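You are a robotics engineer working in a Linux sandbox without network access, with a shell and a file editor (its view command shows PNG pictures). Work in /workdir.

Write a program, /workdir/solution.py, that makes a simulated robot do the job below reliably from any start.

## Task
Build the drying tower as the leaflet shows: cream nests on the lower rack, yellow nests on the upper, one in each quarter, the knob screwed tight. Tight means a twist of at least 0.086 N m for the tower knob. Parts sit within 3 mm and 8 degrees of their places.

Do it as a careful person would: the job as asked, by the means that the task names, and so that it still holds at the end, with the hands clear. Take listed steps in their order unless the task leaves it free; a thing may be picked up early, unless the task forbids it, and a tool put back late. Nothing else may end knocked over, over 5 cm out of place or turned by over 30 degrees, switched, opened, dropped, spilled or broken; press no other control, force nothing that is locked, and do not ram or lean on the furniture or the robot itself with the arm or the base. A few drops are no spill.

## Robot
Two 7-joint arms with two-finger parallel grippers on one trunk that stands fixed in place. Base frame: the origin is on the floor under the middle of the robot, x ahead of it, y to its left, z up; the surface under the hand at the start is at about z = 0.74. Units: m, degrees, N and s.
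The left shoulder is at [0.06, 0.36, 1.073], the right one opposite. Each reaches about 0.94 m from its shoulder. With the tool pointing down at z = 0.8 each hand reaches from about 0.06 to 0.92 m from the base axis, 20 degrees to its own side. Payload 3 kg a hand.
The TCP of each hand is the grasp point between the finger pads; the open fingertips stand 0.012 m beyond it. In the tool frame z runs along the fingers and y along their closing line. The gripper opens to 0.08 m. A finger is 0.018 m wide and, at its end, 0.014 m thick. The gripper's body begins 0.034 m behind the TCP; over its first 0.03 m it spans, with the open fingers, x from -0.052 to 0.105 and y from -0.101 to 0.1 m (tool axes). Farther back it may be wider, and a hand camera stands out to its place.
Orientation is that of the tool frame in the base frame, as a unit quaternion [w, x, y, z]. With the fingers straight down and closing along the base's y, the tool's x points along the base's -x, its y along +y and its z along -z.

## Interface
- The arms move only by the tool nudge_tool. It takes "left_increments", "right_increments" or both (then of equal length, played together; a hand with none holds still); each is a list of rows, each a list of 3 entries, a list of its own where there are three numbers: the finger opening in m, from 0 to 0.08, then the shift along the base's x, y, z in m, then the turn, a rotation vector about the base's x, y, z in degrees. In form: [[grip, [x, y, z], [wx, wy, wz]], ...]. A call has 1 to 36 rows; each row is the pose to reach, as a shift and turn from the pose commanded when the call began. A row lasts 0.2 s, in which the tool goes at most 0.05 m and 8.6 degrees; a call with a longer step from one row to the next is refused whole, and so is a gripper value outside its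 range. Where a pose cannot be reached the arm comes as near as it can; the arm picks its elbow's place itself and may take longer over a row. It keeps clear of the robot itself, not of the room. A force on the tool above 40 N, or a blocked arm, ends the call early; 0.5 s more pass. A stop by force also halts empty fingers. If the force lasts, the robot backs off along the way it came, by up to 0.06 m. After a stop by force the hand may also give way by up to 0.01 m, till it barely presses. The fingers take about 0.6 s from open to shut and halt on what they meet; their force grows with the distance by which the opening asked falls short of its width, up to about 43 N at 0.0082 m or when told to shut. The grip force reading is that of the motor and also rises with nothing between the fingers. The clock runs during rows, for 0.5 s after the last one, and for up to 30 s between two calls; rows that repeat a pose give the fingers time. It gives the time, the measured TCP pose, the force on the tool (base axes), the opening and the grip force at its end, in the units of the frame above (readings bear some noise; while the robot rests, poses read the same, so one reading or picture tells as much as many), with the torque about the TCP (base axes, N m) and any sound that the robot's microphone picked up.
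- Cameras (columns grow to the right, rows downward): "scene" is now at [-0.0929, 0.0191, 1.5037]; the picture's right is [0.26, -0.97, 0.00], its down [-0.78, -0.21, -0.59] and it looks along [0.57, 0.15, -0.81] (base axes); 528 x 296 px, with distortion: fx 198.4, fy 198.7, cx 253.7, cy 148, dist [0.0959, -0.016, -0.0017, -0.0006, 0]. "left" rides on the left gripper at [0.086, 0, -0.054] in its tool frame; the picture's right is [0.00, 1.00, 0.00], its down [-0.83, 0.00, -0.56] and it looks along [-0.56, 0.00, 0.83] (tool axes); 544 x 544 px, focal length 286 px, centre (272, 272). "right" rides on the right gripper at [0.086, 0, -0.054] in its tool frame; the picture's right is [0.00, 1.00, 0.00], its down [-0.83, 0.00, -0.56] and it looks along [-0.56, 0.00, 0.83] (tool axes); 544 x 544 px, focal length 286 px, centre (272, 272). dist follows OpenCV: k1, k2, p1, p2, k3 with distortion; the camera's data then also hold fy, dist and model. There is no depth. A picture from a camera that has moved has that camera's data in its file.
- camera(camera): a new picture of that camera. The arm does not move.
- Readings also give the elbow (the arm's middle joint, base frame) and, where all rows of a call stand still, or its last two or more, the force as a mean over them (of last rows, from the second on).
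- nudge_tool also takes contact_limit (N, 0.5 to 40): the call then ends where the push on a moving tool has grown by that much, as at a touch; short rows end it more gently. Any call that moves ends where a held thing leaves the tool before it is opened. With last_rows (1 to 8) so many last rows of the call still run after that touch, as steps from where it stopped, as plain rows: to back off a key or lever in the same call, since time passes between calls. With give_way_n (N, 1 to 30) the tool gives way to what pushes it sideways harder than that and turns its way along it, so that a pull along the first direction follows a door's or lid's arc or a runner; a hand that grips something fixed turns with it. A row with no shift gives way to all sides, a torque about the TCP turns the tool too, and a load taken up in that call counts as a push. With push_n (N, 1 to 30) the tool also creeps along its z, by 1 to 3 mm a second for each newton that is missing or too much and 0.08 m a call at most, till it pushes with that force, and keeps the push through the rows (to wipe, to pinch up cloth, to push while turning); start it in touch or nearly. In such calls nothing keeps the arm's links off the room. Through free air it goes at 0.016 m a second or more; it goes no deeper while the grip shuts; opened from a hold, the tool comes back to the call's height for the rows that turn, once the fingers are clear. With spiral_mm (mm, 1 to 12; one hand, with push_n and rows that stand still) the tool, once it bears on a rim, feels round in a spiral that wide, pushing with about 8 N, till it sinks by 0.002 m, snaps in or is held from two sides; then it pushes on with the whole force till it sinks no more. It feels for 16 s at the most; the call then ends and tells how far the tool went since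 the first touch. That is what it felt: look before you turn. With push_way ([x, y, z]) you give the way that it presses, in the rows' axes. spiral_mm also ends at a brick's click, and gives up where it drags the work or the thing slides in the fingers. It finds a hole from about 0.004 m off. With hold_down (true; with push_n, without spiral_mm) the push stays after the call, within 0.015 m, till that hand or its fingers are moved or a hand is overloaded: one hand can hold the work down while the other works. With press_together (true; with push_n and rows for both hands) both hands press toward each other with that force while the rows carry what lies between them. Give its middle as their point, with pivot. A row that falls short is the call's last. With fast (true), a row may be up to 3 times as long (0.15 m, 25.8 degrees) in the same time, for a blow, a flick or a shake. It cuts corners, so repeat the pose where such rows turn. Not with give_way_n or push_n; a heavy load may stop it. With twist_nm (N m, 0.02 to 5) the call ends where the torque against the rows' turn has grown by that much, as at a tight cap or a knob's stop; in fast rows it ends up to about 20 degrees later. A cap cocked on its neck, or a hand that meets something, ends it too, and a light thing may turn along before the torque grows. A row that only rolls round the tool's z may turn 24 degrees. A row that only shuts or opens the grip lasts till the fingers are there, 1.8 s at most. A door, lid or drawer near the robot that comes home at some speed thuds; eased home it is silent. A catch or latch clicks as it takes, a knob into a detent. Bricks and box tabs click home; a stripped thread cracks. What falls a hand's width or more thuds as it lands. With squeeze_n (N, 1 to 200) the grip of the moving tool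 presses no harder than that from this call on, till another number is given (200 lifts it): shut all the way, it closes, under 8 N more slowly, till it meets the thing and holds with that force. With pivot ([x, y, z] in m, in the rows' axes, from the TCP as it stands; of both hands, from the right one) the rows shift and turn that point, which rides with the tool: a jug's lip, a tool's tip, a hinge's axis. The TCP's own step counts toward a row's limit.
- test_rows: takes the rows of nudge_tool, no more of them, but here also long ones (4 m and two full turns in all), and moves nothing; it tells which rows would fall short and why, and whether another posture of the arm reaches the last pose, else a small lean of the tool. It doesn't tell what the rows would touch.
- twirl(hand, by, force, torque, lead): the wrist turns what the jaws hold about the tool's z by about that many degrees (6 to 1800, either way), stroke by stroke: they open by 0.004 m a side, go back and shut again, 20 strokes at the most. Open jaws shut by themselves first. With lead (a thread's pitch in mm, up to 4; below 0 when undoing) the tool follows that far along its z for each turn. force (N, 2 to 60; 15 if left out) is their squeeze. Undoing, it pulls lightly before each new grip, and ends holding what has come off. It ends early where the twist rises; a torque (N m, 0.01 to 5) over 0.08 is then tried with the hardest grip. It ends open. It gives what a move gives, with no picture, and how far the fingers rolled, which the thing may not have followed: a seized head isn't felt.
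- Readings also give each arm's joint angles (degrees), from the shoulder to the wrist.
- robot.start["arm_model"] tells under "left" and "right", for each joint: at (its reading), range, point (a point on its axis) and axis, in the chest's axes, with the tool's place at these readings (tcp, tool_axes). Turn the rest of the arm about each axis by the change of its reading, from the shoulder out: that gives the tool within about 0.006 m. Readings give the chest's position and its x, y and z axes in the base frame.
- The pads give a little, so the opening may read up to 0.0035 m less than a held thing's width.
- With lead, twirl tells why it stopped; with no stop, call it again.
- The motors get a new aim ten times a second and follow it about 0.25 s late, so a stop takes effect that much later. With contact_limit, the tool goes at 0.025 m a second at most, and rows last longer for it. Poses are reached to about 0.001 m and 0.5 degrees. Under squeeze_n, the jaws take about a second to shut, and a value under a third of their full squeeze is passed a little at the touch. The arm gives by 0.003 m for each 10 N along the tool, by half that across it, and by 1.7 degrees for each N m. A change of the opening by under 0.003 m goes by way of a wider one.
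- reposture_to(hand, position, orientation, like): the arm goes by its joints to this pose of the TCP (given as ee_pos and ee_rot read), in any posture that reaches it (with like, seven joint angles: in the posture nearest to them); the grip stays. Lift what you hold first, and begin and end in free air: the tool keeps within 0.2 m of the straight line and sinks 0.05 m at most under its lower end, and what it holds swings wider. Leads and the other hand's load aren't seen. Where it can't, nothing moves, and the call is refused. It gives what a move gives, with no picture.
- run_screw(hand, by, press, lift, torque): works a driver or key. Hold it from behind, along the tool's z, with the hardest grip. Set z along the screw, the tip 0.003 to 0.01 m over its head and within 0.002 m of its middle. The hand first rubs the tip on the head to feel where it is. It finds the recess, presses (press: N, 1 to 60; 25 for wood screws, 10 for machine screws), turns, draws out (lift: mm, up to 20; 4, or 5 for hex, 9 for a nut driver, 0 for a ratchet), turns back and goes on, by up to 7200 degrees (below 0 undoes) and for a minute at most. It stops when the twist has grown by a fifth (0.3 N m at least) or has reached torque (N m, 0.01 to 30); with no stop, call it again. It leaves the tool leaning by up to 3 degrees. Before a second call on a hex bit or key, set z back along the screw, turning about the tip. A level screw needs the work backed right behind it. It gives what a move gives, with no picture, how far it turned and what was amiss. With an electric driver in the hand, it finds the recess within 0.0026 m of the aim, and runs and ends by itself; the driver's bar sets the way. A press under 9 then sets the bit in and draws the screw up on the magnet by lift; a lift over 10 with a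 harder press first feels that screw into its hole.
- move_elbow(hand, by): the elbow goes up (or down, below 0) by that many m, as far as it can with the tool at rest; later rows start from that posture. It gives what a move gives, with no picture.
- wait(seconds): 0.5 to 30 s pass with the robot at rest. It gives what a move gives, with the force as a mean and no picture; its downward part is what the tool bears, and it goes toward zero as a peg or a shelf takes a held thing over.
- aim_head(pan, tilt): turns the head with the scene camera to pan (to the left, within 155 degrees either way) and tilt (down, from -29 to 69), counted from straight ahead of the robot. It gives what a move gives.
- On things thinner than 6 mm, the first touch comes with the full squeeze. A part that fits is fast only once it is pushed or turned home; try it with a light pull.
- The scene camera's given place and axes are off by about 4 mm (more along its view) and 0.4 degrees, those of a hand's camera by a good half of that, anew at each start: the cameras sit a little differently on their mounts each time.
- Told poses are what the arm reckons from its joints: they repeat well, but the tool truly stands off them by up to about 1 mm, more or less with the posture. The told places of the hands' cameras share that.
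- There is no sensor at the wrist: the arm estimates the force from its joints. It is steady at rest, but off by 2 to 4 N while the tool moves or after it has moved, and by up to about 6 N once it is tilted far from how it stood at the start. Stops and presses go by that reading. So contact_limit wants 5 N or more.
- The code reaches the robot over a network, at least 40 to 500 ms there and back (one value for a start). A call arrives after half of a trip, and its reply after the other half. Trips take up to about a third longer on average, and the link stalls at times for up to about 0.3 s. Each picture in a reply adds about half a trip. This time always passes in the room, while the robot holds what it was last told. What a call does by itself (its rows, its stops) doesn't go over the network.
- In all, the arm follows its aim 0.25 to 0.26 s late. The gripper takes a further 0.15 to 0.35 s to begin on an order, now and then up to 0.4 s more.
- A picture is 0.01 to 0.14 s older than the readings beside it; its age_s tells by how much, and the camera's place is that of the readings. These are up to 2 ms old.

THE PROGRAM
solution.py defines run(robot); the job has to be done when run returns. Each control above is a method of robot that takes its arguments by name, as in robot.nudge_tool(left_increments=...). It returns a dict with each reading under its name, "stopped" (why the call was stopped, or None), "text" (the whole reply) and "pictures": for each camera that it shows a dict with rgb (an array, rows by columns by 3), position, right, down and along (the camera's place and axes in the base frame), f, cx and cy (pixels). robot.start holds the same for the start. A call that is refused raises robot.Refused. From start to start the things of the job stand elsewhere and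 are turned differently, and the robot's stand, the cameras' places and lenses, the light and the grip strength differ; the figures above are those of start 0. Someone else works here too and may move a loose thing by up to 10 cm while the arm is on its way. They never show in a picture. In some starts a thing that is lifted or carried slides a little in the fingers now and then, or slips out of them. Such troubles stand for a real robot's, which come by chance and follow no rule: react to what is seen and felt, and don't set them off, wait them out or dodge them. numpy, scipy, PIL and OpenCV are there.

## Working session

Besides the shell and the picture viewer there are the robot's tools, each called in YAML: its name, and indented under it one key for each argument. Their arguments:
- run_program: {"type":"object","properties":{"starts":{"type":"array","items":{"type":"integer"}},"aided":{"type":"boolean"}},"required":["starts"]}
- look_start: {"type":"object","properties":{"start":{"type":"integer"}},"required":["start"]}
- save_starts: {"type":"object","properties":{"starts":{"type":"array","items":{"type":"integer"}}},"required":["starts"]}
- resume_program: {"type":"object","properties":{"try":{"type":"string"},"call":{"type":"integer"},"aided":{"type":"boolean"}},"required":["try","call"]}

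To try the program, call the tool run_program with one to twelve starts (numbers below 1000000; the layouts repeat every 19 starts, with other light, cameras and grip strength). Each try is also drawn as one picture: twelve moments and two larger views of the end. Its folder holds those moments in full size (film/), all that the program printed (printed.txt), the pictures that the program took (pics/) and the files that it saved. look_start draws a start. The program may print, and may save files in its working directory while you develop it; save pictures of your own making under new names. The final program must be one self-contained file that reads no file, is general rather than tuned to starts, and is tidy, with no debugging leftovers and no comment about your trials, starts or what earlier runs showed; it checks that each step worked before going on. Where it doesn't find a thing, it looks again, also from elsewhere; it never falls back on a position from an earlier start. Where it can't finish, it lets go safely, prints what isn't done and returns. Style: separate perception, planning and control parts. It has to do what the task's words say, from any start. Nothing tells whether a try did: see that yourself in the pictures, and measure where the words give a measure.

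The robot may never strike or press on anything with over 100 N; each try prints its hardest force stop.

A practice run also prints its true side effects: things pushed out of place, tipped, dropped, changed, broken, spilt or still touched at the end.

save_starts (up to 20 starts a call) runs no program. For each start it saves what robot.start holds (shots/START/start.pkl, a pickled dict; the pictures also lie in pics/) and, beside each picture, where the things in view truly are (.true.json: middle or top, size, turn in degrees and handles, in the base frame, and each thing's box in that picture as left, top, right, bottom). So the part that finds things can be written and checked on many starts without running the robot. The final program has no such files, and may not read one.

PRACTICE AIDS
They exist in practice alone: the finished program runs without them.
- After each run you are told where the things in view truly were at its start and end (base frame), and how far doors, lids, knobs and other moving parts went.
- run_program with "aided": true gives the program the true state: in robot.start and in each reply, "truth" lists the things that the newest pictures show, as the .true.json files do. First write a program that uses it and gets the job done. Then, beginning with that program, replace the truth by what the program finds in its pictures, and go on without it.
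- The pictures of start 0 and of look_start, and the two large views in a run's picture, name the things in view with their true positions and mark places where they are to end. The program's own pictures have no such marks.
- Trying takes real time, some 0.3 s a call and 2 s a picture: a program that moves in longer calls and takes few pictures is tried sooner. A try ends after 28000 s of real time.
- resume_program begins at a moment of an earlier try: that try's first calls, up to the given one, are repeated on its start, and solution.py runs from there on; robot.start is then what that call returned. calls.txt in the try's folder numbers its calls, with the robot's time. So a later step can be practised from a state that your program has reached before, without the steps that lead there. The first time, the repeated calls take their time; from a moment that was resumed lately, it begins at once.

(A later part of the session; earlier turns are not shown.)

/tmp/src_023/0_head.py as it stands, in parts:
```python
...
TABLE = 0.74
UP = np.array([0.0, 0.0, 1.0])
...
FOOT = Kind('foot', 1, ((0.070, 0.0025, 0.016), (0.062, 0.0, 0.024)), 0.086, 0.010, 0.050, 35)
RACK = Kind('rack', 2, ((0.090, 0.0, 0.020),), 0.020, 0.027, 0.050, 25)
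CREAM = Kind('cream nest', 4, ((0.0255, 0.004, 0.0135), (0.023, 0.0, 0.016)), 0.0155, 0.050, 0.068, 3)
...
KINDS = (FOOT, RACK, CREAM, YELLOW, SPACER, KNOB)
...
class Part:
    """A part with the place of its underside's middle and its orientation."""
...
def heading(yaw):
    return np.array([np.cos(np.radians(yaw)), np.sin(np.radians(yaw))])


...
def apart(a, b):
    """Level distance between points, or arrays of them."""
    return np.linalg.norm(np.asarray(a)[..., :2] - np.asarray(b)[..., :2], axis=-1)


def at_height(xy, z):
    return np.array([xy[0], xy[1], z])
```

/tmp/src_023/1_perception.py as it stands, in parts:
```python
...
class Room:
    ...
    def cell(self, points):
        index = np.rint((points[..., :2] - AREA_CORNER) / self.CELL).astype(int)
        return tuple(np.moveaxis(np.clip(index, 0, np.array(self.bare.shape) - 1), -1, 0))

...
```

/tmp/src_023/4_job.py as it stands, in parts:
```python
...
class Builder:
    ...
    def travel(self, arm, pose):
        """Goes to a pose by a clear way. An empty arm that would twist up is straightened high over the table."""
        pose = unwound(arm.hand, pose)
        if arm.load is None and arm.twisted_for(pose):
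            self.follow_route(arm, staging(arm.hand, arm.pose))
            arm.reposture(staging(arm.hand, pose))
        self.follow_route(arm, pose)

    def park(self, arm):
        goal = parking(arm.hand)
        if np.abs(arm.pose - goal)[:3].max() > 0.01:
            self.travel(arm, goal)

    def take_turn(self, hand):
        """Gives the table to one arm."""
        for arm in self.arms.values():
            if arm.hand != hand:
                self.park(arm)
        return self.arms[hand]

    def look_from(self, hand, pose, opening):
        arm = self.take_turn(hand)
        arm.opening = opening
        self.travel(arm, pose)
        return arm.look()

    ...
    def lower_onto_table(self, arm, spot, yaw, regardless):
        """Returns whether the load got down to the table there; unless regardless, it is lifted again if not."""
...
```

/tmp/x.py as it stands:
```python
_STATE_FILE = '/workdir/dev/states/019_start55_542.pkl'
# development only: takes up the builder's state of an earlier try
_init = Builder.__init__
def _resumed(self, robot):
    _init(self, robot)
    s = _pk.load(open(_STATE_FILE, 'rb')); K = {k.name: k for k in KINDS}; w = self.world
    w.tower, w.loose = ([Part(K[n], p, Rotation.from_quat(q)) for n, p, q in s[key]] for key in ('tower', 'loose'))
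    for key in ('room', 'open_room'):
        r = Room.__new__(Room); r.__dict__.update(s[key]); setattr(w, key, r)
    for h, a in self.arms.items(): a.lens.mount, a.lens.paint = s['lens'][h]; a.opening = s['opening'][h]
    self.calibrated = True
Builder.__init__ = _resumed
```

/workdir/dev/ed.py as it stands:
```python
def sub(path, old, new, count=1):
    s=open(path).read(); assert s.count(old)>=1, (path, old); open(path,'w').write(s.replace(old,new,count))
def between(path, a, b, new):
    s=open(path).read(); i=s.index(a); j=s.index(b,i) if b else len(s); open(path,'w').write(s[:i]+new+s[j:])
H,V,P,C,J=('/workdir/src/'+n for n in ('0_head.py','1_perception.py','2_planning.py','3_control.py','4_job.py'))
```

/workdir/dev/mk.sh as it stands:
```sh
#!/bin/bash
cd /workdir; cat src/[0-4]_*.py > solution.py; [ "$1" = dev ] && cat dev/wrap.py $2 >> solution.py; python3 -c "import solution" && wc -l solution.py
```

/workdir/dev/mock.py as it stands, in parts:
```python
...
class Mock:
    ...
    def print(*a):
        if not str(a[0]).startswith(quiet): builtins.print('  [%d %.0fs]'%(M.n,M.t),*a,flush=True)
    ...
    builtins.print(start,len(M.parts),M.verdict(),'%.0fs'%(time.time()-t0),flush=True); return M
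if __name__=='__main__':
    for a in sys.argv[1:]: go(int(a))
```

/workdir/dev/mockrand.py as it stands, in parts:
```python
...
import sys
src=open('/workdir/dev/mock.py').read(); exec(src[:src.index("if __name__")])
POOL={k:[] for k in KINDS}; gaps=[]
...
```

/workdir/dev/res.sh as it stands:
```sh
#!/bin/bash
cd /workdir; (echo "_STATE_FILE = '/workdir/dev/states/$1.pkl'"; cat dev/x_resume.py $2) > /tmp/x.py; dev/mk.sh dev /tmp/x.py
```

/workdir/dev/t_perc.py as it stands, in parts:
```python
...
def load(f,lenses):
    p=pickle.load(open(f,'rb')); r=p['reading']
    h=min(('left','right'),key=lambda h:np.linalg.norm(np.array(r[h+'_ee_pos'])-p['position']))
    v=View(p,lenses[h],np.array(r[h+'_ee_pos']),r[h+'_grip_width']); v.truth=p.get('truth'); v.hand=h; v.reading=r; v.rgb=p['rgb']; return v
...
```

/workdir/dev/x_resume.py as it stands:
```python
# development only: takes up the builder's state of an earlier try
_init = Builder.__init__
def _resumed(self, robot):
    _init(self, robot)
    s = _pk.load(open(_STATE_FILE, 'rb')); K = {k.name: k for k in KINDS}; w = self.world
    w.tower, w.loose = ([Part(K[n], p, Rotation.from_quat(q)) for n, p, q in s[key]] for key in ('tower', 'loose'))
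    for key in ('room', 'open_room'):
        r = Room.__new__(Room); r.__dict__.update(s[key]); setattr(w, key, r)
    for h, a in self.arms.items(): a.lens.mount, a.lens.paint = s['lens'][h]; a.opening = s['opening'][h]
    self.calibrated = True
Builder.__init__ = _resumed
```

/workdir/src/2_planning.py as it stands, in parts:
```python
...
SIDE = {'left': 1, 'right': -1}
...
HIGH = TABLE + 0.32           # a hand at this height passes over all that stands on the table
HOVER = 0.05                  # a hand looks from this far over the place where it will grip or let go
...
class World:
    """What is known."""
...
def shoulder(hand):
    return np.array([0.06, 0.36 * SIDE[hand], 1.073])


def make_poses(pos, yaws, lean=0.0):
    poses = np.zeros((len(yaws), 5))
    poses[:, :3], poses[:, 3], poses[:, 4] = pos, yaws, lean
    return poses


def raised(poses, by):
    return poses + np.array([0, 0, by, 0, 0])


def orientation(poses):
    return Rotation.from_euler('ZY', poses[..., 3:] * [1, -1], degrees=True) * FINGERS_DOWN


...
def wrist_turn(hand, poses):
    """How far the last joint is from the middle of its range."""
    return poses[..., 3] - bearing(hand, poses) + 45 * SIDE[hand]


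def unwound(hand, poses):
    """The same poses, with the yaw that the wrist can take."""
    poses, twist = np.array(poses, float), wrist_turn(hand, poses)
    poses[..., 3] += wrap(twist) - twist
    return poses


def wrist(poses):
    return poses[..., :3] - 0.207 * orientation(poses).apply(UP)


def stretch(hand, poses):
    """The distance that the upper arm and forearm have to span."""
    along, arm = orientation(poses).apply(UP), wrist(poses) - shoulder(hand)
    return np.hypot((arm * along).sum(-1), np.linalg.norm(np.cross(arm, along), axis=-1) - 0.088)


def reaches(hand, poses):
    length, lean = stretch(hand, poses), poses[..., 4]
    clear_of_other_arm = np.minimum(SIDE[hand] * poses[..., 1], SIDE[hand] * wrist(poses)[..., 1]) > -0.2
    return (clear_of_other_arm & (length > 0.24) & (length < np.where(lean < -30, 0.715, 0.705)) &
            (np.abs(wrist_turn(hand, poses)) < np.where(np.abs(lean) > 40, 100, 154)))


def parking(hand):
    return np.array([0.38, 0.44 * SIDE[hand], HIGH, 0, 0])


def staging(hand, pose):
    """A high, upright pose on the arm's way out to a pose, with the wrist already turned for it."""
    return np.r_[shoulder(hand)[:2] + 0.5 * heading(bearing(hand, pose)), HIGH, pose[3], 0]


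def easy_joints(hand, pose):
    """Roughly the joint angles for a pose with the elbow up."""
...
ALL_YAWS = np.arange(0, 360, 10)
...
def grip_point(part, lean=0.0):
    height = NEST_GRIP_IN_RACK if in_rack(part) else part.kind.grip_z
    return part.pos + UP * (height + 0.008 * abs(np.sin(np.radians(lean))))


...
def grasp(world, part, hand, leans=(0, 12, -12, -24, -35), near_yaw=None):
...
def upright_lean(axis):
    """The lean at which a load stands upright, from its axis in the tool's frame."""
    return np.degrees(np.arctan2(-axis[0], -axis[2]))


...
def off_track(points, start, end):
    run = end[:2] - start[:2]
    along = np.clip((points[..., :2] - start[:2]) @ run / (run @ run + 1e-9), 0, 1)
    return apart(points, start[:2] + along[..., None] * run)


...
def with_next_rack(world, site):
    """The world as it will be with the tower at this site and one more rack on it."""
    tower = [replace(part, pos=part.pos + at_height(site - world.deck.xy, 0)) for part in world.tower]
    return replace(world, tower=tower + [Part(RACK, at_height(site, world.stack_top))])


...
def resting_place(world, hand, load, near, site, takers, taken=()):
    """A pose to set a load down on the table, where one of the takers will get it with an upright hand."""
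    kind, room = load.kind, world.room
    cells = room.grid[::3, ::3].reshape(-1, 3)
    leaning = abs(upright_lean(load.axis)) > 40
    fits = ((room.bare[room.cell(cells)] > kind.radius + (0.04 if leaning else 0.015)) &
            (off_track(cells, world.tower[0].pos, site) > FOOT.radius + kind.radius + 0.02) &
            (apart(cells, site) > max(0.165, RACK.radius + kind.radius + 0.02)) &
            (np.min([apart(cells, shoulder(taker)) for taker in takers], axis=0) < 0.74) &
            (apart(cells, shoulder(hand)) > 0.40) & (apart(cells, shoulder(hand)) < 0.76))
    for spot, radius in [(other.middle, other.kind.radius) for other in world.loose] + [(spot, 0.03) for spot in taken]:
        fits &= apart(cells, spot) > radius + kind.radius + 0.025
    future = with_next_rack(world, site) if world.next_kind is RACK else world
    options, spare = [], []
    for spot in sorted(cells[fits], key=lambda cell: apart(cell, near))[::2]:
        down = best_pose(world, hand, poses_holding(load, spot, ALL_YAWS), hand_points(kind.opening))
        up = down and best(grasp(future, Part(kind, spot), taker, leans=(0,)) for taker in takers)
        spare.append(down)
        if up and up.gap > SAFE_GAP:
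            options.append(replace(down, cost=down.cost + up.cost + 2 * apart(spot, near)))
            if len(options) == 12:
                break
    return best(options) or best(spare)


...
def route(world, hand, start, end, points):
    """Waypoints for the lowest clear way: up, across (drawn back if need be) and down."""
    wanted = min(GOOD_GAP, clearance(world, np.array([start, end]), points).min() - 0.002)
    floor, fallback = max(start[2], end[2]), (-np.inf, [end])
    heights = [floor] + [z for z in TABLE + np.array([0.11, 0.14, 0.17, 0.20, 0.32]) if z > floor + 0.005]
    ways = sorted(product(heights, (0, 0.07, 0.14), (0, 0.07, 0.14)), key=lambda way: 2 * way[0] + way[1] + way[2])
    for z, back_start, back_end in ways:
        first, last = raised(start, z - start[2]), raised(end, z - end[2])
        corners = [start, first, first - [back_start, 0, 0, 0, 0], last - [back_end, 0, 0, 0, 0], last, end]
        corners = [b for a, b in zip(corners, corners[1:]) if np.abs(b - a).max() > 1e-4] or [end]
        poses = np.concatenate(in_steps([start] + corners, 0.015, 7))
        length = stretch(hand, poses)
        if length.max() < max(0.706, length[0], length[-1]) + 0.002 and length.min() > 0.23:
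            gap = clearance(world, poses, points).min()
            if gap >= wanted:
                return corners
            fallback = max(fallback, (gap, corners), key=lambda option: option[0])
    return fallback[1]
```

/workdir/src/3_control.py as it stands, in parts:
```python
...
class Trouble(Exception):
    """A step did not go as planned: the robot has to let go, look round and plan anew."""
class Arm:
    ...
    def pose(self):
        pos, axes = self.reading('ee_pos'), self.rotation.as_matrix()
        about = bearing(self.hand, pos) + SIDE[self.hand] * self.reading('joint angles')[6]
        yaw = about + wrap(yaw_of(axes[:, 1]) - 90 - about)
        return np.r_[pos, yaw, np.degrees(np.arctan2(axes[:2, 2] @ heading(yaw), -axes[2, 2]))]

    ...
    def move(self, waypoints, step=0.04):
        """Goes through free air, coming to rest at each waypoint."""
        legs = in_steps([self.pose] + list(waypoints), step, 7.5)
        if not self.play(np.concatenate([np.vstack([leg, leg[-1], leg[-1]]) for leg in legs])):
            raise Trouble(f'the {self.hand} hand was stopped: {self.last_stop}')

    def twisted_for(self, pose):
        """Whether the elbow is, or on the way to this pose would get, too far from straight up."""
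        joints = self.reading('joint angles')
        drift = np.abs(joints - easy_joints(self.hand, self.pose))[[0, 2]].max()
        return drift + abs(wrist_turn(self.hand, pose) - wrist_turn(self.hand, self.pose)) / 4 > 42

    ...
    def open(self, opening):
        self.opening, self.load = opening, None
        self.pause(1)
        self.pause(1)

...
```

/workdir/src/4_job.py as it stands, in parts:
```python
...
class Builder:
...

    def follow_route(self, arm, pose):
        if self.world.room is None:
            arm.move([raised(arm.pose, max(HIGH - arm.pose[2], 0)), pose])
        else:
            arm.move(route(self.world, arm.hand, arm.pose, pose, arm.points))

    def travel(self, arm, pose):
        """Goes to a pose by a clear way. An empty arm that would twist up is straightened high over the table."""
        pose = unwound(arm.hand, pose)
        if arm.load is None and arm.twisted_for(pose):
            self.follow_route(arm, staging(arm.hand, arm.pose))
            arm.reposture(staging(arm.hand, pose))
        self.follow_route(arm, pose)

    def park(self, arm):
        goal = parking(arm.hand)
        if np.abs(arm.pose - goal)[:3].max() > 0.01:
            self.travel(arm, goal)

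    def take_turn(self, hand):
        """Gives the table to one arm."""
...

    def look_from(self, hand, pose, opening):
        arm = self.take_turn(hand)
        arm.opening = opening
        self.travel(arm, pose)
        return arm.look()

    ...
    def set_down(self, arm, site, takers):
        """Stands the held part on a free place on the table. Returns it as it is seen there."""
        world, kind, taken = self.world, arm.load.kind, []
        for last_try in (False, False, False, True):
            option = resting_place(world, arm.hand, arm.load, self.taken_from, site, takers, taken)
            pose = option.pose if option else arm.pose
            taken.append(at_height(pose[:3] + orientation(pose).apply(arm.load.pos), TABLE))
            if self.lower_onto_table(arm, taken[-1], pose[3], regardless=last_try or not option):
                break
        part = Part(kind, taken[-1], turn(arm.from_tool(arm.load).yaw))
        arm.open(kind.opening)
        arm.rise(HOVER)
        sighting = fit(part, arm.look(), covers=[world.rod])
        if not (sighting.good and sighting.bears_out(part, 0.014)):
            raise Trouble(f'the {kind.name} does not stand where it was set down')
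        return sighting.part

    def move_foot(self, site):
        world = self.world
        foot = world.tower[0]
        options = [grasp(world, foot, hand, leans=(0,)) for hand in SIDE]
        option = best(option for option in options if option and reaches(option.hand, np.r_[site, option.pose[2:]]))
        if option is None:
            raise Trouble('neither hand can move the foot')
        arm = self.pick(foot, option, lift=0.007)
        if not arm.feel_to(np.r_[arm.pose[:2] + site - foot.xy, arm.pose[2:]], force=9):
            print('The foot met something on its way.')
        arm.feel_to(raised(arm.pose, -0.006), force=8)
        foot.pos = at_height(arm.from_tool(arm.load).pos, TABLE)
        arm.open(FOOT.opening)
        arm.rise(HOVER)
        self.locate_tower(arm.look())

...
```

```bash
cd /workdir && cat > /tmp/e2.py <<'EOF'
exec(open('/workdir/dev/ed.py').read())
between(P,"    leaning = abs(upright_lean(load.axis)) > 40\n","    future = with_next_rack(world, site) if world.next_kind is RACK else world\n",'''    leaning, reach = abs(upright_lean(load.axis)) > 40, apart(cells, shoulder(hand))
    others = [(other.middle, other.kind.radius) for other in world.loose] + [(spot, 0.03) for spot in taken]
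    margin = np.min([room.bare[room.cell(cells)] - kind.radius - (0.04 if leaning else 0.015),
                     off_track(cells, world.tower[0].pos, site) - FOOT.radius - kind.radius - 0.02,
                     apart(cells, site) - max(0.165, RACK.radius + kind.radius + 0.02),
                     0.74 - np.min([apart(cells, shoulder(taker)) for taker in takers], axis=0),
                     reach - 0.40, 0.76 - reach,
                     *(apart(cells, spot) - radius - kind.radius - 0.025 for spot, radius in others)], axis=0)
    fits = margin > min(0, margin.max() - 0.008)      # on a crowded table, the roomiest places have to do
''')
sub(J,'''            pose = option.pose if option else arm.pose
            taken.append(at_height(pose[:3] + orientation(pose).apply(arm.load.pos), TABLE))
            if self.lower_onto_table(arm, taken[-1], pose[3], regardless=last_try or not option):
''','''            if option is None:
                raise Trouble(f'there is no room to set the {kind.name} down')
            taken.append(at_height(option.pose[:3] + orientation(option.pose).apply(arm.load.pos), TABLE))
            if self.lower_onto_table(arm, taken[-1], option.pose[3], regardless=last_try):
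''')
sub(J,'''        options = [grasp(world, foot, hand, leans=(0,)) for hand in SIDE]
''','''        options = [grasp(world, foot, hand, leans=(lean,)) for hand, lean in product(SIDE, (0, 12, -12, -24))]
''')
EOF
python3 /tmp/e2.py; export OMP_NUM_THREADS=1 OPENBLAS_NUM_THREADS=1; dev/mk.sh; cat dev/mock.py | head -90; (time python3 dev/mockrand.py 21 53 > /tmp/m1.txt 2>&1 &  python3 dev/mockrand.py 55 58 > /tmp/m2.txt 2>&1; wait); cat /tmp/m1.txt /tmp/m2.txt
```

```text
1871 solution.py
"""A kinematic stand-in for the robot with flat-shaded pictures, to catch logic errors offline."""
import sys,time,traceback
exec(open('/workdir/dev/replay.py').read())
PAINT=np.array([80,120,95.])
def col(r,b,g=110): return g*np.array([np.exp(r)*PAINT[0]/PAINT[1],1,np.exp(b)*PAINT[2]/PAINT[1]])
COL={FOOT:col(.55,-.1,70),RACK:col(1.0,.6,45),CREAM:col(.26,-.03,190),YELLOW:col(.45,-1.4,170),SPACER:col(-.05,-.5,130),KNOB:col(1.3,0,50),ROD:col(.42,.25,120),'wood':col(.55,-.1,80)}
rng0=np.random.default_rng(0); TEX=cv2.GaussianBlur(rng0.normal(size=(1000,1200)).astype(np.float32),(0,0),1.5); TEX/=TEX.std()
def hit(part,o,d,r,z0,z1):
    A=part.rot.as_matrix(); o=(o-part.pos)@A; d=d@A
    a=(d[:,:2]**2).sum(1)+1e-12; b=d[:,:2]@o[:2]; c=o[:2]@o[:2]-r*r; D=b*b-a*c; q=np.sqrt(np.maximum(D,0))
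    dz=np.where(abs(d[:,2])<1e-9,1e-9,d[:,2]); u,v=(z0-o[2])/dz,(z1-o[2])/dz
    t0=np.maximum((-b-q)/a,np.minimum(u,v)); t1=np.minimum((-b+q)/a,np.maximum(u,v))
    return np.where((D>0)&(t1>t0)&(t0>0),t0,np.inf),o,d
class Mock:
    class Refused(Exception): pass
    def __init__(s,start,seed=0,hook=None):
        st=pickle.load(open(f'/workdir/shots/{start}/start.pkl','rb')); s.rng=np.random.default_rng(seed); s.hook=hook
        T={}
        for f in glob.glob(f'/workdir/shots/{start}/pics/*.true.json'):
            j=json.load(open(f))
            for t in (j if isinstance(j,list) else j['things']): T[(t['name'],*np.round(t['centre'],2))]=t
        s.parts=true_parts(T.values())
        for p in s.parts: p.pos[2]=TABLE
        s.p={h:np.array(st[h+'_ee_pos']) for h in SIDE}; s.r={h:FINGERS_DOWN for h in SIDE}; s.w={h:.08 for h in SIDE}; s.yaw={h:0. for h in SIDE}
        s.held={h:None for h in SIDE}; s.t=0; s.n=0; s.start=s.reply(); s.turns=0
    @property
    def foot(s): return next(p for p in s.parts if p.kind is FOOT)
    def reply(s,stopped=None):
        r={'time_s':s.t,'stopped':stopped,'text':'','pictures':{}}; s.n+=1
        for h in SIDE:
            y=yaw_of(s.r[h].as_matrix()[:,1])-90; s.yaw[h]+=wrap(y-s.yaw[h])
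            r.update({h+'_ee_pos':s.p[h].tolist(),h+'_ee_rot':np.roll(s.r[h].as_quat(),1).tolist(),h+'_grip_width':s.w[h],h+'_force':[0,0,0],
                      h+'_joint angles':easy_joints(h,np.r_[s.p[h],s.yaw[h],0]).tolist()})
        return r
    def floor(s,p):
        z=TABLE
        for q in s.parts:
            if q is p or any(q is (x and x[0]) for x in s.held.values()) or q.pos[2]>p.pos[2]+.006: continue
            d=apart(p.pos,q.pos)
            if d<.006 and q.kind not in NESTS: z=max(z,q.pos[2]+q.kind.height)
            elif q.kind is RACK and d<RACK_INSIDE: z=max(z,q.pos[2]+RACK_FLOOR)
        return z
    def drop(s,h):
        p=s.held[h][0]; s.held[h]=None; mid=p.pos+p.rot.apply(UP)*p.kind.height/2; ax=p.rot.apply(UP)
        if p.kind is FOOT: p.pos[2]=TABLE; return
        if p.tilt>3: builtins.print('   let go at tilt %.0f'%p.tilt,p.kind.name,p.middle.round(3),'low %.3f'%p.span[0],'lean %.0f'%np.degrees(np.arccos(-s.r[h].apply(UP)[2])))
        if p.tilt>90 and p.kind is not KNOB: q=flipped(p); p.pos,p.rot=q.pos,q.rot
        if p.tilt<(65 if p.kind in NESTS else 25): p.rot=turn(p.yaw); p.pos=at_height(mid,p.pos[2]); p.pos[2]=s.floor(p)
        elif p.tilt>150: p.rot=turn(p.yaw)*Rotation.from_rotvec([np.pi,0,0]); p.pos=at_height(mid,TABLE+p.kind.height)
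        else: s.lay(p,mid,yaw_of(ax))
        if apart(p.pos,s.foot.pos)<.006:
            p.pos[:2]=s.foot.xy
            if p.kind is KNOB: p.pos[2]=ROD_TIP-.007; s.turns=0
        elif p.kind in NESTS: p.pos[:2]+=s.rng.normal(size=2)*.0007
    def lay(s,p,xy,yaw,base=TABLE):
        p.rot=turn(yaw)*Rotation.from_rotvec([0,np.pi/2,0]); p.pos=at_height(xy,base+p.kind.radius)-p.rot.apply(UP)*p.kind.height/2
    def nudge_tool(s,left_increments=None,right_increments=None,contact_limit=None,**k):
        h='left' if left_increments else 'right'; rows=left_increments or right_increments
        assert 1<=len(rows)<=36
        p0,r0=s.p[h].copy(),s.r[h]; pp,pr=np.zeros(3),Rotation.identity()
        for g,d,w in rows:
            R=Rotation.from_rotvec(w,degrees=True)
            if np.linalg.norm(d-pp)>.0501 or np.degrees((R*pr.inv()).magnitude())>8.61 or not 0<=g<=.08: raise s.Refused('row steps farther')
            pp,pr=np.array(d),R
        for g,d,w in rows:
            s.t+=.2; s.p[h]=p0+d; s.r[h]=Rotation.from_rotvec(w,degrees=True)*r0; s.yaw[h]+=wrap(yaw_of(s.r[h].as_matrix()[:,1])-90-s.yaw[h])
            if s.held[h] and g>0: s.drop(h)
            if g==0 and not s.held[h]:
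                c=[(np.linalg.norm(p.pos+p.rot.apply(UP)*(p.kind.grip_z if p.tilt<30 else p.kind.height/2)-s.p[h]),i) for i,p in enumerate(s.parts)]; dd,i=min(c)
                if dd<.02 and s.w[h]>.01:
                    p=s.parts[i]; b=s.r[h].inv(); rel=b.apply(p.pos-s.p[h]); rel[1]=0; s.held[h]=(p,rel,b*p.rot); s.w[h]=p.kind.width
                else: s.w[h]=0
            elif g>0: s.w[h]=g
            if s.held[h]:
                p,rel,rr=s.held[h]; p.pos=s.p[h]+s.r[h].apply(rel); p.rot=s.r[h]*rr
                if s.hook and s.hook(s,h,p): s.w[h]=0; return s.reply('the held thing left the tool')
        s.t+=.7; return s.reply()
    def reposture_to(s,hand,position,orientation,like):
        s.p[hand]=np.array(position); s.r[hand]=Rotation.from_quat(np.roll(orientation,-1)); s.t+=4
        s.yaw[hand]=bearing(hand,s.p[hand])+SIDE[hand]*like[6]; return s.reply()
    def test_rows(s,**k): return {'text':'all rows are reached','stopped':None}
    def twirl(s,hand,by,force,torque=None,lead=None):
        if s.held[hand]: s.drop(hand)
        k=next(p for p in s.parts if p.kind is KNOB); s.turns+=1; s.t+=60; s.w[hand]=.042
        if apart(k.pos,s.foot.pos)<.006 and s.turns>=3: k.pos[2]=s.floor(k); return s.reply('the twist at the wrist rose to the torque asked for')
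        return s.reply()
    def camera(s,camera):
        h=camera; A=s.r[h].as_matrix(); o=s.p[h]+A@[.086,0,-.054]; al=np.array([-.56,0,.83]); al/=np.linalg.norm(al)
        ax=np.array([A@[0,1,0],A@[-al[2],0,al[0]],A@al]); px=np.indices((544,544))[::-1].reshape(2,-1).T
        d=np.c_[(px-271.5)/286,np.ones(len(px))]@ax; t=np.where(d[:,2]<-1e-3,(TABLE-o[2])/np.minimum(d[:,2],-1e-3),9); q=o+d*t[:,None]
seed 21
  [29 63s] Moving a yellow nest aside.
  [47 97s] Moving the foot to where both hands can work on it.
  [313 730s] The tower is built and its knob is tight.
2 13 ('nests max 1.6', [('foo', 0.74), ('rac', 0.818), ('rac', 0.764), ('kno', 0.838), ('spa', 0.784)]) 35s
seed 53
  [30 65s] Moving the foot to where both hands can work on it.
  [170 314s] Moving a knob aside.
  [255 452s] Bringing a yellow nest nearer.
  [279 490s] Trouble: no yellow nest can be taken and put on.
  [311 564s] Trouble: no yellow nest can be taken and put on.
  [343 638s] Trouble: no yellow nest can be taken and put on.
  [375 711s] Trouble: no yellow nest can be taken and put on.
  [407 785s] Trouble: no yellow nest can be taken and put on.
  [439 859s] Trouble: no yellow nest can be taken and put on.
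  [471 933s] Trouble: no yellow nest can be taken and put on.
  [503 1007s] Trouble: no yellow nest can be taken and put on.
  [535 1080s] Trouble: no yellow nest can be taken and put on.
  [567 1154s] Trouble: no yellow nest can be taken and put on.
  [599 1228s] Trouble: no yellow nest can be taken and put on.
  [631 1302s] Trouble: no yellow nest can be taken and put on.
  [663 1376s] Trouble: no yellow nest can be taken and put on.
  [666 1385s] Not done: yellow nest, knob.
15 13 ('nests max 511.5', [('foo', 0.74), ('rac', 0.818), ('rac', 0.764), ('spa', 0.784)]) 99s
seed 55
  [30 65s] Moving a spacer aside.
  [219 394s] Bringing a yellow nest nearer.
  [254 448s] Bringing a yellow nest nearer.
  [279 489s] Trouble: no yellow nest can be taken and put on.
  [328 587s] Trouble: no yellow nest can be taken and put on.
  [359 660s] Trouble: no yellow nest can be taken and put on.
  [390 732s] Trouble: no yellow nest can be taken and put on.
  [421 805s] Trouble: no yellow nest can be taken and put on.
  [452 878s] Trouble: no yellow nest can be taken and put on.
  [483 950s] Trouble: no yellow nest can be taken and put on.
  [514 1023s] Trouble: no yellow nest can be taken and put on.
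  [545 1096s] Trouble: no yellow nest can be taken and put on.
  [576 1168s] Trouble: no yellow nest can be taken and put on.
  [607 1241s] Trouble: no yellow nest can be taken and put on.
  [638 1314s] Trouble: no yellow nest can be taken and put on.
  [669 1387s] Trouble: no yellow nest can be taken and put on.
  [672 1393s] Not done: yellow nest, knob.
17 13 ('nests max 552.9', [('foo', 0.74), ('rac', 0.818), ('rac', 0.764), ('spa', 0.784)]) 94s
seed 58
  [30 65s] Moving a knob aside.
  [239 420s] Bringing a yellow nest nearer.
  [275 480s] Bringing a yellow nest nearer.
  [321 730s] The tower is built and its knob is tight.
1 13 ('nests max 1.1', [('foo', 0.74), ('rac', 0.818), ('rac', 0.764), ('kno', 0.838), ('spa', 0.784)]) 32s
real	2m14.675s
user	2m12.753s
sys	0m0.928s
```

```bash
cd /workdir && export OMP_NUM_THREADS=1 OPENBLAS_NUM_THREADS=1; cat > /tmp/t_reach.py <<'EOF'
src=open('/workdir/dev/mock.py').read(); exec(src[:src.index("if __name__")])
for st in range(19):
    P=Mock(st).parts
    builtins.print(st, {k.name: round(max(min(apart(p.pos,shoulder(h)) for h in SIDE) for p in P if p.kind is k),3) for k in KINDS})
# reach by lean
w=World(); 
for lean in (0,-24,-35,-42,-48):
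    for r in np.arange(0.95,0.7,-0.002):
        pos=at_height(shoulder('left')[:2]+r*heading(-15),TABLE)
        poses=unwound('left',make_poses(grip_point(Part(CREAM,pos),lean),ALL_YAWS,lean))
        if (reaches('left',poses)&reaches('left',raised(poses,HOVER))).any(): builtins.print(lean,round(r,3)); break
EOF
python3 /tmp/t_reach.py
```

```text
0 {'foot': np.float64(0.581), 'rack': np.float64(0.583), 'cream nest': np.float64(0.736), 'yellow nest': np.float64(0.771), 'spacer': np.float64(0.451), 'knob': np.float64(0.383)}
1 {'foot': np.float64(0.477), 'rack': np.float64(0.51), 'cream nest': np.float64(0.649), 'yellow nest': np.float64(0.681), 'spacer': np.float64(0.43), 'knob': np.float64(0.595)}
2 {'foot': np.float64(0.663), 'rack': np.float64(0.616), 'cream nest': np.float64(0.59), 'yellow nest': np.float64(0.485), 'spacer': np.float64(0.589), 'knob': np.float64(0.506)}
3 {'foot': np.float64(0.594), 'rack': np.float64(0.635), 'cream nest': np.float64(0.737), 'yellow nest': np.float64(0.732), 'spacer': np.float64(0.421), 'knob': np.float64(0.49)}
4 {'foot': np.float64(0.651), 'rack': np.float64(0.573), 'cream nest': np.float64(0.569), 'yellow nest': np.float64(0.64), 'spacer': np.float64(0.434), 'knob': np.float64(0.37)}
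5 {'foot': np.float64(0.779), 'rack': np.float64(0.732), 'cream nest': np.float64(0.718), 'yellow nest': np.float64(0.789), 'spacer': np.float64(0.625), 'knob': np.float64(0.564)}
6 {'foot': np.float64(0.705), 'rack': np.float64(0.684), 'cream nest': np.float64(0.554), 'yellow nest': np.float64(0.824), 'spacer': np.float64(0.594), 'knob': np.float64(0.499)}
7 {'foot': np.float64(0.643), 'rack': np.float64(0.632), 'cream nest': np.float64(0.635), 'yellow nest': np.float64(0.549), 'spacer': np.float64(0.453), 'knob': np.float64(0.382)}
8 {'foot': np.float64(0.674), 'rack': np.float64(0.749), 'cream nest': np.float64(0.787), 'yellow nest': np.float64(0.847), 'spacer': np.float64(0.524), 'knob': np.float64(0.582)}
9 {'foot': np.float64(0.58), 'rack': np.float64(0.597), 'cream nest': np.float64(0.682), 'yellow nest': np.float64(0.592), 'spacer': np.float64(0.487), 'knob': np.float64(0.401)}
10 {'foot': np.float64(0.594), 'rack': np.float64(0.72), 'cream nest': np.float64(0.782), 'yellow nest': np.float64(0.721), 'spacer': np.float64(0.409), 'knob': np.float64(0.465)}
11 {'foot': np.float64(0.573), 'rack': np.float64(0.524), 'cream nest': np.float64(0.634), 'yellow nest': np.float64(0.467), 'spacer': np.float64(0.415), 'knob': np.float64(0.47)}
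12 {'foot': np.float64(0.587), 'rack': np.float64(0.712), 'cream nest': np.float64(0.699), 'yellow nest': np.float64(0.81), 'spacer': np.float64(0.557), 'knob': np.float64(0.683)}
13 {'foot': np.float64(0.552), 'rack': np.float64(0.586), 'cream nest': np.float64(0.683), 'yellow nest': np.float64(0.704), 'spacer': np.float64(0.418), 'knob': np.float64(0.396)}
14 {'foot': np.float64(0.57), 'rack': np.float64(0.634), 'cream nest': np.float64(0.771), 'yellow nest': np.float64(0.744), 'spacer': np.float64(0.676), 'knob': np.float64(0.416)}
15 {'foot': np.float64(0.716), 'rack': np.float64(0.693), 'cream nest': np.float64(0.74), 'yellow nest': np.float64(0.833), 'spacer': np.float64(0.612), 'knob': np.float64(0.498)}
16 {'foot': np.float64(0.645), 'rack': np.float64(0.687), 'cream nest': np.float64(0.785), 'yellow nest': np.float64(0.757), 'spacer': np.float64(0.538), 'knob': np.float64(0.503)}
17 {'foot': np.float64(0.75), 'rack': np.float64(0.672), 'cream nest': np.float64(0.752), 'yellow nest': np.float64(0.746), 'spacer': np.float64(0.63), 'knob': np.float64(0.561)}
18 {'foot': np.float64(0.553), 'rack': np.float64(0.595), 'cream nest': np.float64(0.639), 'yellow nest': np.float64(0.725), 'spacer': np.float64(0.461), 'knob': np.float64(0.435)}
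0 0.784
-24 0.85
-35 0.878
-42 0.862
-48 0.866
```

```bash
cd /workdir && dev/res.sh 023_start56_67 && awk 'length>120' src/*.py | head
```

```text
1918 solution.py
```

resume_program:
  try: "023_start56"
  call: 67
  aided: true

```text
start 56: the program ran to its end; ended at 698 s after 224 calls; force stops 0; side effects: none; picture: runs/024_start56/film.png
truly, at the start (base frame, m): tower foot middle [0.544, 0.091, 0.796], turned -64.0 degrees; pink mesh rack middle [0.415, 0.404, 0.75], turned -89.0 degrees; cream steamed nest middle [0.369, 0.073, 0.748], turned 104.0 degrees; cream steamed nest middle [0.356, -0.194, 0.748], turned -144.0 degrees; cream steamed nest middle [0.389, -0.108, 0.748], turned 32.0 degrees; cream steamed nest middle [0.642, -0.096, 0.748], turned -107.0 degrees; pink mesh rack middle [0.653, 0.312, 0.75], turned 85.0 degrees; yellow steamed nest middle [0.695, 0.011, 0.748], turned -166.0 degrees; yellow steamed nest middle [0.489, -0.158, 0.748], turned 132.0 degrees; yellow steamed nest middle [0.524, -0.253, 0.748], turned -46.0 degrees; yellow steamed nest middle [0.661, -0.207, 0.748], turned 49.0 degrees; bamboo spacer middle [0.375, -0.024, 0.757], turned -114.0 degrees; tower knob middle [0.487, 0.276, 0.757], turned -97.0 degrees; lid middle [0.858, -0.5, 1.067], turned -80.0 degrees; ribbed sleeve middle [0.55, 0.58, 0.759], turned -90.0 degrees; sunflower oil bottle middle [0.858, -0.5, 0.936], turned -80.0 degrees
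truly, at the end (base frame, m): tower foot middle [0.544, 0.091, 0.796], turned -64.0 degrees; pink mesh rack middle [0.415, 0.404, 0.75], turned -89.0 degrees; cream steamed nest middle [0.369, 0.073, 0.748], turned 104.0 degrees; cream steamed nest middle [0.356, -0.194, 0.748], turned -144.0 degrees; cream steamed nest middle [0.389, -0.108, 0.748], turned 32.0 degrees; cream steamed nest middle [0.642, -0.096, 0.748], turned -107.0 degrees; pink mesh rack middle [0.518, 0.119, 0.819], turned 146.0 degrees; yellow steamed nest middle [0.57, -0.125, 0.748], turned -135.0 degrees; yellow steamed nest middle [0.489, -0.158, 0.748], turned 132.0 degrees; yellow steamed nest middle [0.524, -0.253, 0.748], turned -46.0 degrees; yellow steamed nest middle [0.661, -0.207, 0.748], turned 49.0 degrees; bamboo spacer middle [0.375, -0.024, 0.757], turned -114.0 degrees; tower knob middle [0.487, 0.276, 0.757], turned -97.0 degrees; slotted ribbon die middle [0.44, 0.58, 0.747], turned -60.0 degrees; lid middle [0.638, -0.6, 0.888], turned -90.0 degrees; ribbed sleeve middle [0.55, 0.58, 0.759], turned -90.0 degrees
troubles 13 | [224 698s] Not done: rack, cream nest, cream nest, cream nest, cream nest, spacer, rack, yellow nest, yellow nest, yellow nest, yellow nest, knob. | cpu 100
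```

```bash
cd /workdir && cat runs/024_start56/log.txt | head -50; ls runs/024_start56/pics | head -80 | tr '\n' ' '
```

```text
[13 172s] stock [('rac', 0.415, 0.406, 0.74), ('cre', 0.356, -0.192, 0.74), ('cre', 0.389, -0.106, 0.74), ('cre', 0.642, -0.095, 0.74), ('cre', 0.368, 0.075, 0.74), ('yel', 0.571, -0.124, 0.74), ('yel', 0.524, -0.252, 0.74), ('yel', 0.661, -0.205, 0.74), ('yel', 0.489, -0.157, 0.74), ('spa', 0.374, -0.023, 0.74), ('kno', 0.486, 0.276, 0.74)] ['rack']
[18 187s] fallen rack [0.526 0.124 0.823] (array([0.5187, 0.1205, 0.8195]), array([-0.55,  0.59,  0.59]))
[18 187s] Trouble: no rack can be taken and put on.
[29 211s] stock [('rac', 0.415, 0.406, 0.74), ('cre', 0.356, -0.192, 0.74), ('cre', 0.389, -0.106, 0.74), ('cre', 0.642, -0.095, 0.74), ('cre', 0.369, 0.076, 0.74), ('yel', 0.571, -0.125, 0.74), ('yel', 0.524, -0.252, 0.74), ('yel', 0.661, -0.205, 0.74), ('yel', 0.489, -0.157, 0.74), ('spa', 0.375, -0.022, 0.74), ('kno', 0.486, 0.276, 0.74)] ['rack']
[33 224s] fallen rack [0.526 0.124 0.823] (array([0.5187, 0.1199, 0.8206]), array([-0.55,  0.59,  0.59]))
[33 224s] Trouble: no rack can be taken and put on.
[45 251s] stock [('rac', 0.415, 0.406, 0.74), ('cre', 0.356, -0.192, 0.74), ('cre', 0.389, -0.106, 0.74), ('cre', 0.642, -0.095, 0.74), ('cre', 0.369, 0.075, 0.74), ('yel', 0.571, -0.124, 0.74), ('yel', 0.524, -0.252, 0.74), ('yel', 0.661, -0.205, 0.74), ('yel', 0.489, -0.157, 0.74), ('spa', 0.375, -0.023, 0.74), ('kno', 0.486, 0.276, 0.74)] ['rack']
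[52 271s] fallen rack [0.526 0.124 0.822] (array([0.5175, 0.1189, 0.8193]), array([-0.55,  0.59,  0.59]))
[52 271s] Trouble: no rack can be taken and put on.
[64 295s] stock [('rac', 0.416, 0.406, 0.74), ('cre', 0.356, -0.192, 0.74), ('cre', 0.389, -0.106, 0.74), ('cre', 0.642, -0.095, 0.74), ('cre', 0.369, 0.076, 0.74), ('yel', 0.571, -0.125, 0.74), ('yel', 0.524, -0.251, 0.74), ('yel', 0.661, -0.205, 0.74), ('yel', 0.489, -0.157, 0.74), ('spa', 0.375, -0.022, 0.74), ('kno', 0.486, 0.276, 0.74)] ['rack']
[69 312s] fallen rack [0.527 0.125 0.825] (array([0.5174, 0.1189, 0.8185]), array([-0.54,  0.59,  0.6 ]))
[69 312s] Trouble: no rack can be taken and put on.
[80 337s] stock [('rac', 0.415, 0.406, 0.74), ('cre', 0.356, -0.192, 0.74), ('cre', 0.389, -0.106, 0.74), ('cre', 0.642, -0.095, 0.74), ('cre', 0.368, 0.075, 0.74), ('yel', 0.571, -0.125, 0.74), ('yel', 0.524, -0.252, 0.74), ('yel', 0.661, -0.205, 0.74), ('yel', 0.489, -0.157, 0.74), ('spa', 0.375, -0.023, 0.74), ('kno', 0.486, 0.276, 0.74)] ['rack']
[86 356s] fallen rack [0.527 0.125 0.824] (array([0.5187, 0.1202, 0.8191]), array([-0.55,  0.59,  0.59]))
[86 356s] Trouble: no rack can be taken and put on.
[97 379s] stock [('rac', 0.415, 0.406, 0.74), ('cre', 0.356, -0.192, 0.74), ('cre', 0.389, -0.106, 0.74), ('cre', 0.642, -0.095, 0.74), ('cre', 0.369, 0.075, 0.74), ('yel', 0.571, -0.124, 0.74), ('yel', 0.524, -0.252, 0.74), ('yel', 0.661, -0.205, 0.74), ('yel', 0.489, -0.157, 0.74), ('spa', 0.375, -0.022, 0.74), ('kno', 0.486, 0.276, 0.74)] ['rack']
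[102 394s] fallen rack [0.527 0.124 0.823] (array([0.5185, 0.1196, 0.8206]), array([-0.55,  0.59,  0.59]))
[102 394s] Trouble: no rack can be taken and put on.
[114 421s] stock [('rac', 0.415, 0.405, 0.74), ('cre', 0.356, -0.192, 0.74), ('cre', 0.389, -0.106, 0.74), ('cre', 0.642, -0.095, 0.74), ('cre', 0.369, 0.075, 0.74), ('yel', 0.571, -0.125, 0.74), ('yel', 0.524, -0.252, 0.74), ('yel', 0.661, -0.205, 0.74), ('yel', 0.489, -0.157, 0.74), ('spa', 0.375, -0.023, 0.74), ('kno', 0.486, 0.276, 0.74)] ['rack']
[119 438s] fallen rack [0.527 0.125 0.823] (array([0.5176, 0.1191, 0.8188]), array([-0.54,  0.6 ,  0.59]))
[119 438s] Trouble: no rack can be taken and put on.
[133 467s] stock [('rac', 0.415, 0.406, 0.74), ('cre', 0.356, -0.192, 0.74), ('cre', 0.389, -0.106, 0.74), ('cre', 0.642, -0.095, 0.74), ('cre', 0.369, 0.076, 0.74), ('yel', 0.571, -0.124, 0.74), ('yel', 0.524, -0.252, 0.74), ('yel', 0.661, -0.205, 0.74), ('yel', 0.489, -0.157, 0.74), ('spa', 0.375, -0.022, 0.74), ('kno', 0.486, 0.276, 0.74)] ['rack']
[138 484s] fallen rack [0.526 0.124 0.823] (array([0.5175, 0.1191, 0.8195]), array([-0.56,  0.59,  0.59]))
[138 484s] Trouble: no rack can be taken and put on.
[148 505s] stock [('rac', 0.416, 0.406, 0.74), ('cre', 0.356, -0.192, 0.74), ('cre', 0.389, -0.106, 0.74), ('cre', 0.642, -0.095, 0.74), ('cre', 0.369, 0.076, 0.74), ('yel', 0.571, -0.124, 0.74), ('yel', 0.524, -0.251, 0.74), ('yel', 0.662, -0.205, 0.74), ('yel', 0.489, -0.157, 0.74), ('spa', 0.375, -0.022, 0.74), ('kno', 0.486, 0.276, 0.74)] ['rack']
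[154 523s] fallen rack [0.527 0.125 0.824] (array([0.5186, 0.1204, 0.8194]), array([-0.55,  0.59,  0.6 ]))
[154 523s] Trouble: no rack can be taken and put on.
[165 546s] stock [('rac', 0.416, 0.405, 0.74), ('cre', 0.356, -0.192, 0.74), ('cre', 0.389, -0.106, 0.74), ('cre', 0.642, -0.095, 0.74), ('cre', 0.369, 0.075, 0.74), ('yel', 0.571, -0.125, 0.74), ('yel', 0.524, -0.252, 0.74), ('yel', 0.661, -0.205, 0.74), ('yel', 0.489, -0.157, 0.74), ('spa', 0.375, -0.023, 0.74), ('kno', 0.486, 0.276, 0.74)] ['rack']
[170 561s] fallen rack [0.527 0.124 0.823] (array([0.5189, 0.1198, 0.8214]), array([-0.55,  0.59,  0.59]))
[170 561s] Trouble: no rack can be taken and put on.
[182 587s] stock [('rac', 0.415, 0.405, 0.74), ('cre', 0.356, -0.193, 0.74), ('cre', 0.389, -0.106, 0.74), ('cre', 0.642, -0.095, 0.74), ('cre', 0.369, 0.075, 0.74), ('yel', 0.571, -0.125, 0.74), ('yel', 0.524, -0.252, 0.74), ('yel', 0.661, -0.205, 0.74), ('yel', 0.489, -0.157, 0.74), ('spa', 0.375, -0.023, 0.74), ('kno', 0.486, 0.276, 0.74)] ['rack']
[187 604s] fallen rack [0.527 0.125 0.824] (array([0.5174, 0.1188, 0.8186]), array([-0.54,  0.59,  0.59]))
[187 604s] Trouble: no rack can be taken and put on.
[201 633s] stock [('rac', 0.415, 0.406, 0.74), ('cre', 0.356, -0.192, 0.74), ('cre', 0.389, -0.106, 0.74), ('cre', 0.642, -0.095, 0.74), ('cre', 0.369, 0.076, 0.74), ('yel', 0.571, -0.125, 0.74), ('yel', 0.524, -0.251, 0.74), ('yel', 0.661, -0.205, 0.74), ('yel', 0.489, -0.157, 0.74), ('spa', 0.375, -0.022, 0.74), ('kno', 0.486, 0.276, 0.74)] ['rack']
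[206 650s] fallen rack [0.527 0.124 0.824] (array([0.5173, 0.119 , 0.8198]), array([-0.55,  0.59,  0.59]))
[206 650s] Trouble: no rack can be taken and put on.
[216 672s] stock [('rac', 0.415, 0.406, 0.74), ('cre', 0.356, -0.192, 0.74), ('cre', 0.389, -0.106, 0.74), ('cre', 0.642, -0.095, 0.74), ('cre', 0.369, 0.076, 0.74), ('yel', 0.571, -0.124, 0.74), ('yel', 0.524, -0.252, 0.74), ('yel', 0.661, -0.205, 0.74), ('yel', 0.489, -0.157, 0.74), ('spa', 0.375, -0.023, 0.74), ('kno', 0.486, 0.276, 0.74)] ['rack']
[222 690s] fallen rack [0.527 0.125 0.825] (array([0.5187, 0.1205, 0.8189]), array([-0.55,  0.59,  0.6 ]))
[222 690s] Trouble: no rack can be taken and put on.
[224 698s] Not done: rack, cream nest, cream nest, cream nest, cream nest, spacer, rack, yellow nest, yellow nest, yellow nest, yellow nest, knob.
092_left.json 092_left.png 094_left.json 094_left.png 098_right.json 098_right.png 103_right.json 103_right.png 107_right.json 107_right.png 109_right.json 109_right.png 114_left.json 114_left.png 116_left.json 116_left.png 120_right.json 120_right.png 122_right.json 122_right.png 125_right.json 125_right.png 127_right.json 127_right.png 133_left.json 133_left.png 135_left.json 135_left.png 139_right.json 139_right.png 141_right.json 141_right.png 145_left.json 145_left.png 149_left.json 149_left.png 153_left.json 153_left.png 155_left.json 155_left.png 158_right.json 158_right.png 163_right.json 163_right.png 166_left.json 166_left.png 169_left.json 169_left.png 173_left.json 173_left.png 175_left.json 175_left.png 179_right.json 179_right.png 181_right.json 181_right.png 183_right.json 183_right.png 188_right.json 188_right.png 192_left.json 192_left.png 195_left.json 195_left.png 198_right.json 198_right.png 200_right.json 200_right.png 204_right.json 204_right.png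 206_right.json 206_right.png 211_left.json 211_left.png 214_left.json 214_left.png 217_right.json 217_right.png 219_right.json 219_right.png 
```

View /workdir/runs/024_start56/film.png

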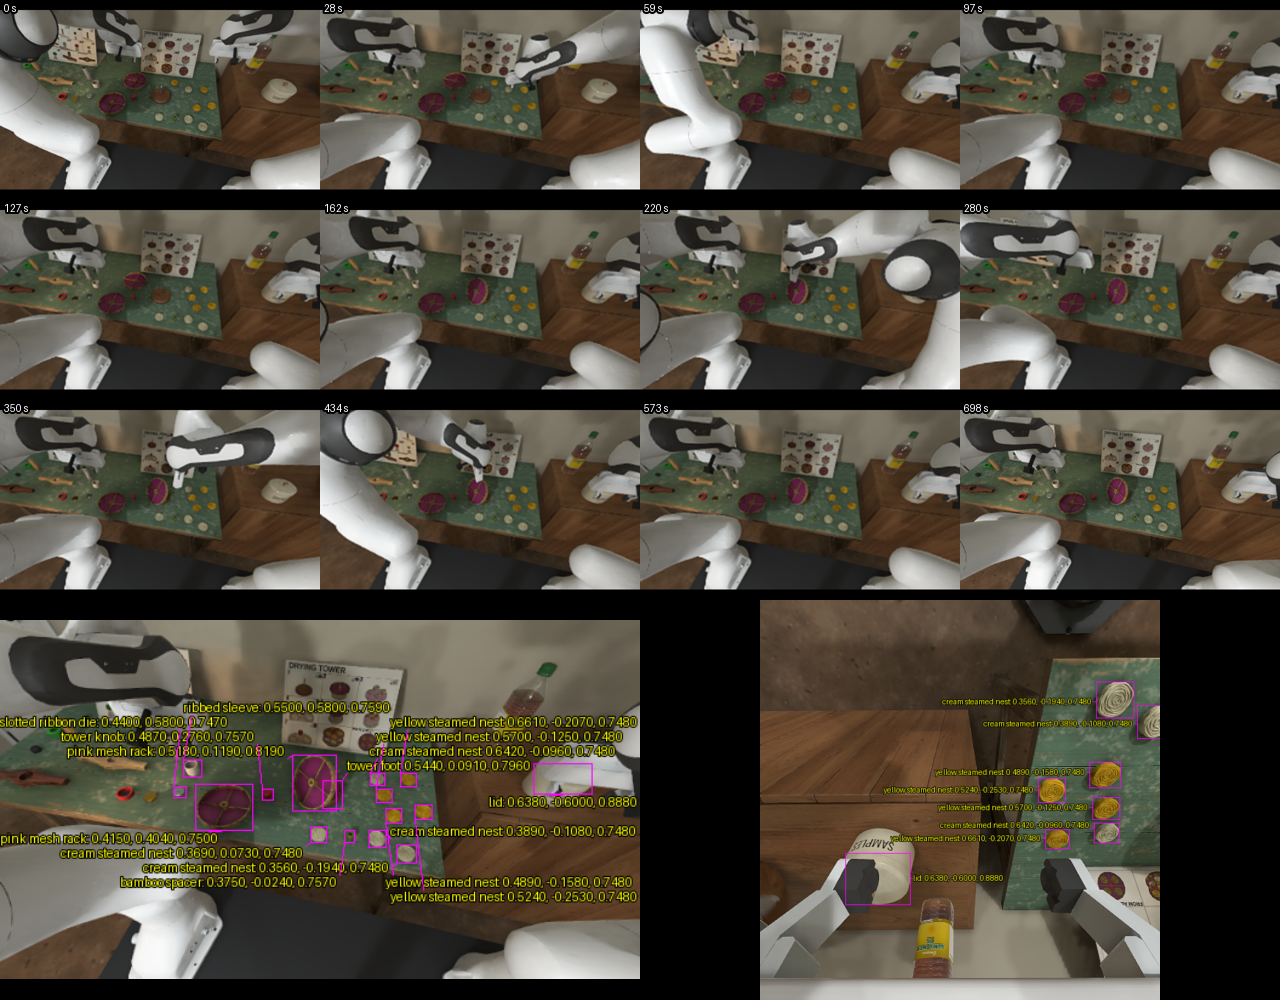

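```bash
cd /workdir && cat > /tmp/e3.py <<'EOF'
exec(open('/workdir/dev/ed.py').read())
between(P,'def wrist(poses):','def staging(hand, pose):','''def stretch(hand, poses):
    """The distance from the shoulder to the wrist."""
    along = orientation(poses).apply(UP)
    arm = poses[..., :3] - 0.207 * along - shoulder(hand)
    return np.hypot((arm * along).sum(-1), np.linalg.norm(np.cross(arm, along), axis=-1) - 0.088)


def reaches(hand, poses):
    length, lean = stretch(hand, poses), poses[..., 4]
    return ((length > 0.24) & (length < np.where(lean < -30, 0.715, 0.705)) & (SIDE[hand] * poses[..., 1] > -0.2) &
            (np.abs(wrist_turn(hand, poses)) < np.where(np.abs(lean) > 40, 100, 154)))


def parking(hand):
    return np.array([0.38, 0.44 * SIDE[hand], HIGH, 0, 0])


def nears_parked_hand(hand, pose):
    """Whether the wrist of a leaning hand may swing that far over to the other side."""
    return SIDE[hand] * pose[1] - 0.25 * abs(np.sin(np.radians(pose[4]))) < -0.21


''')
sub(P,"floor, fallback = max(start[2], end[2]), (-np.inf, [end])","floor, fallback = max(min(start[2], HIGH + 0.03), end[2]), (-np.inf, [end])")
sub(J,'''        pose = unwound(arm.hand, pose)
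        if arm.load is None and arm.twisted_for(pose):
''','''        pose = unwound(arm.hand, pose)
        if nears_parked_hand(arm.hand, pose):
            other = self.partner(arm)
            other.move([raised(parking(other.hand), 0.22)])
        if arm.load is None and arm.twisted_for(pose):
''')
between(J,"    def park(self, arm):","    def look_from(",'''    def park(self, arm):
        goal = parking(arm.hand)
        if apart(arm.pose, goal) > 0.01 or arm.pose[2] < goal[2] - 0.01:
            self.travel(arm, goal)

''')
sub(J,'''        arm = self.take_turn(hand)
        arm.opening = opening
''','''        """Gives the table to one arm, and takes a picture with it."""
        arm = self.arms[hand]
        self.park(self.partner(arm))
        arm.opening = opening
''')
sub(J,'''    def follow_route(self, arm, pose):
''','''    def partner(self, arm):
        return next(other for other in self.arms.values() if other is not arm)

    def follow_route(self, arm, pose):
''')
EOF
python3 /tmp/e3.py; grep -n take_turn src/*.py dev/*.py; dev/res.sh 023_start56_67 && awk 'length>120' src/*.py | head
```

```text
1920 solution.py
```

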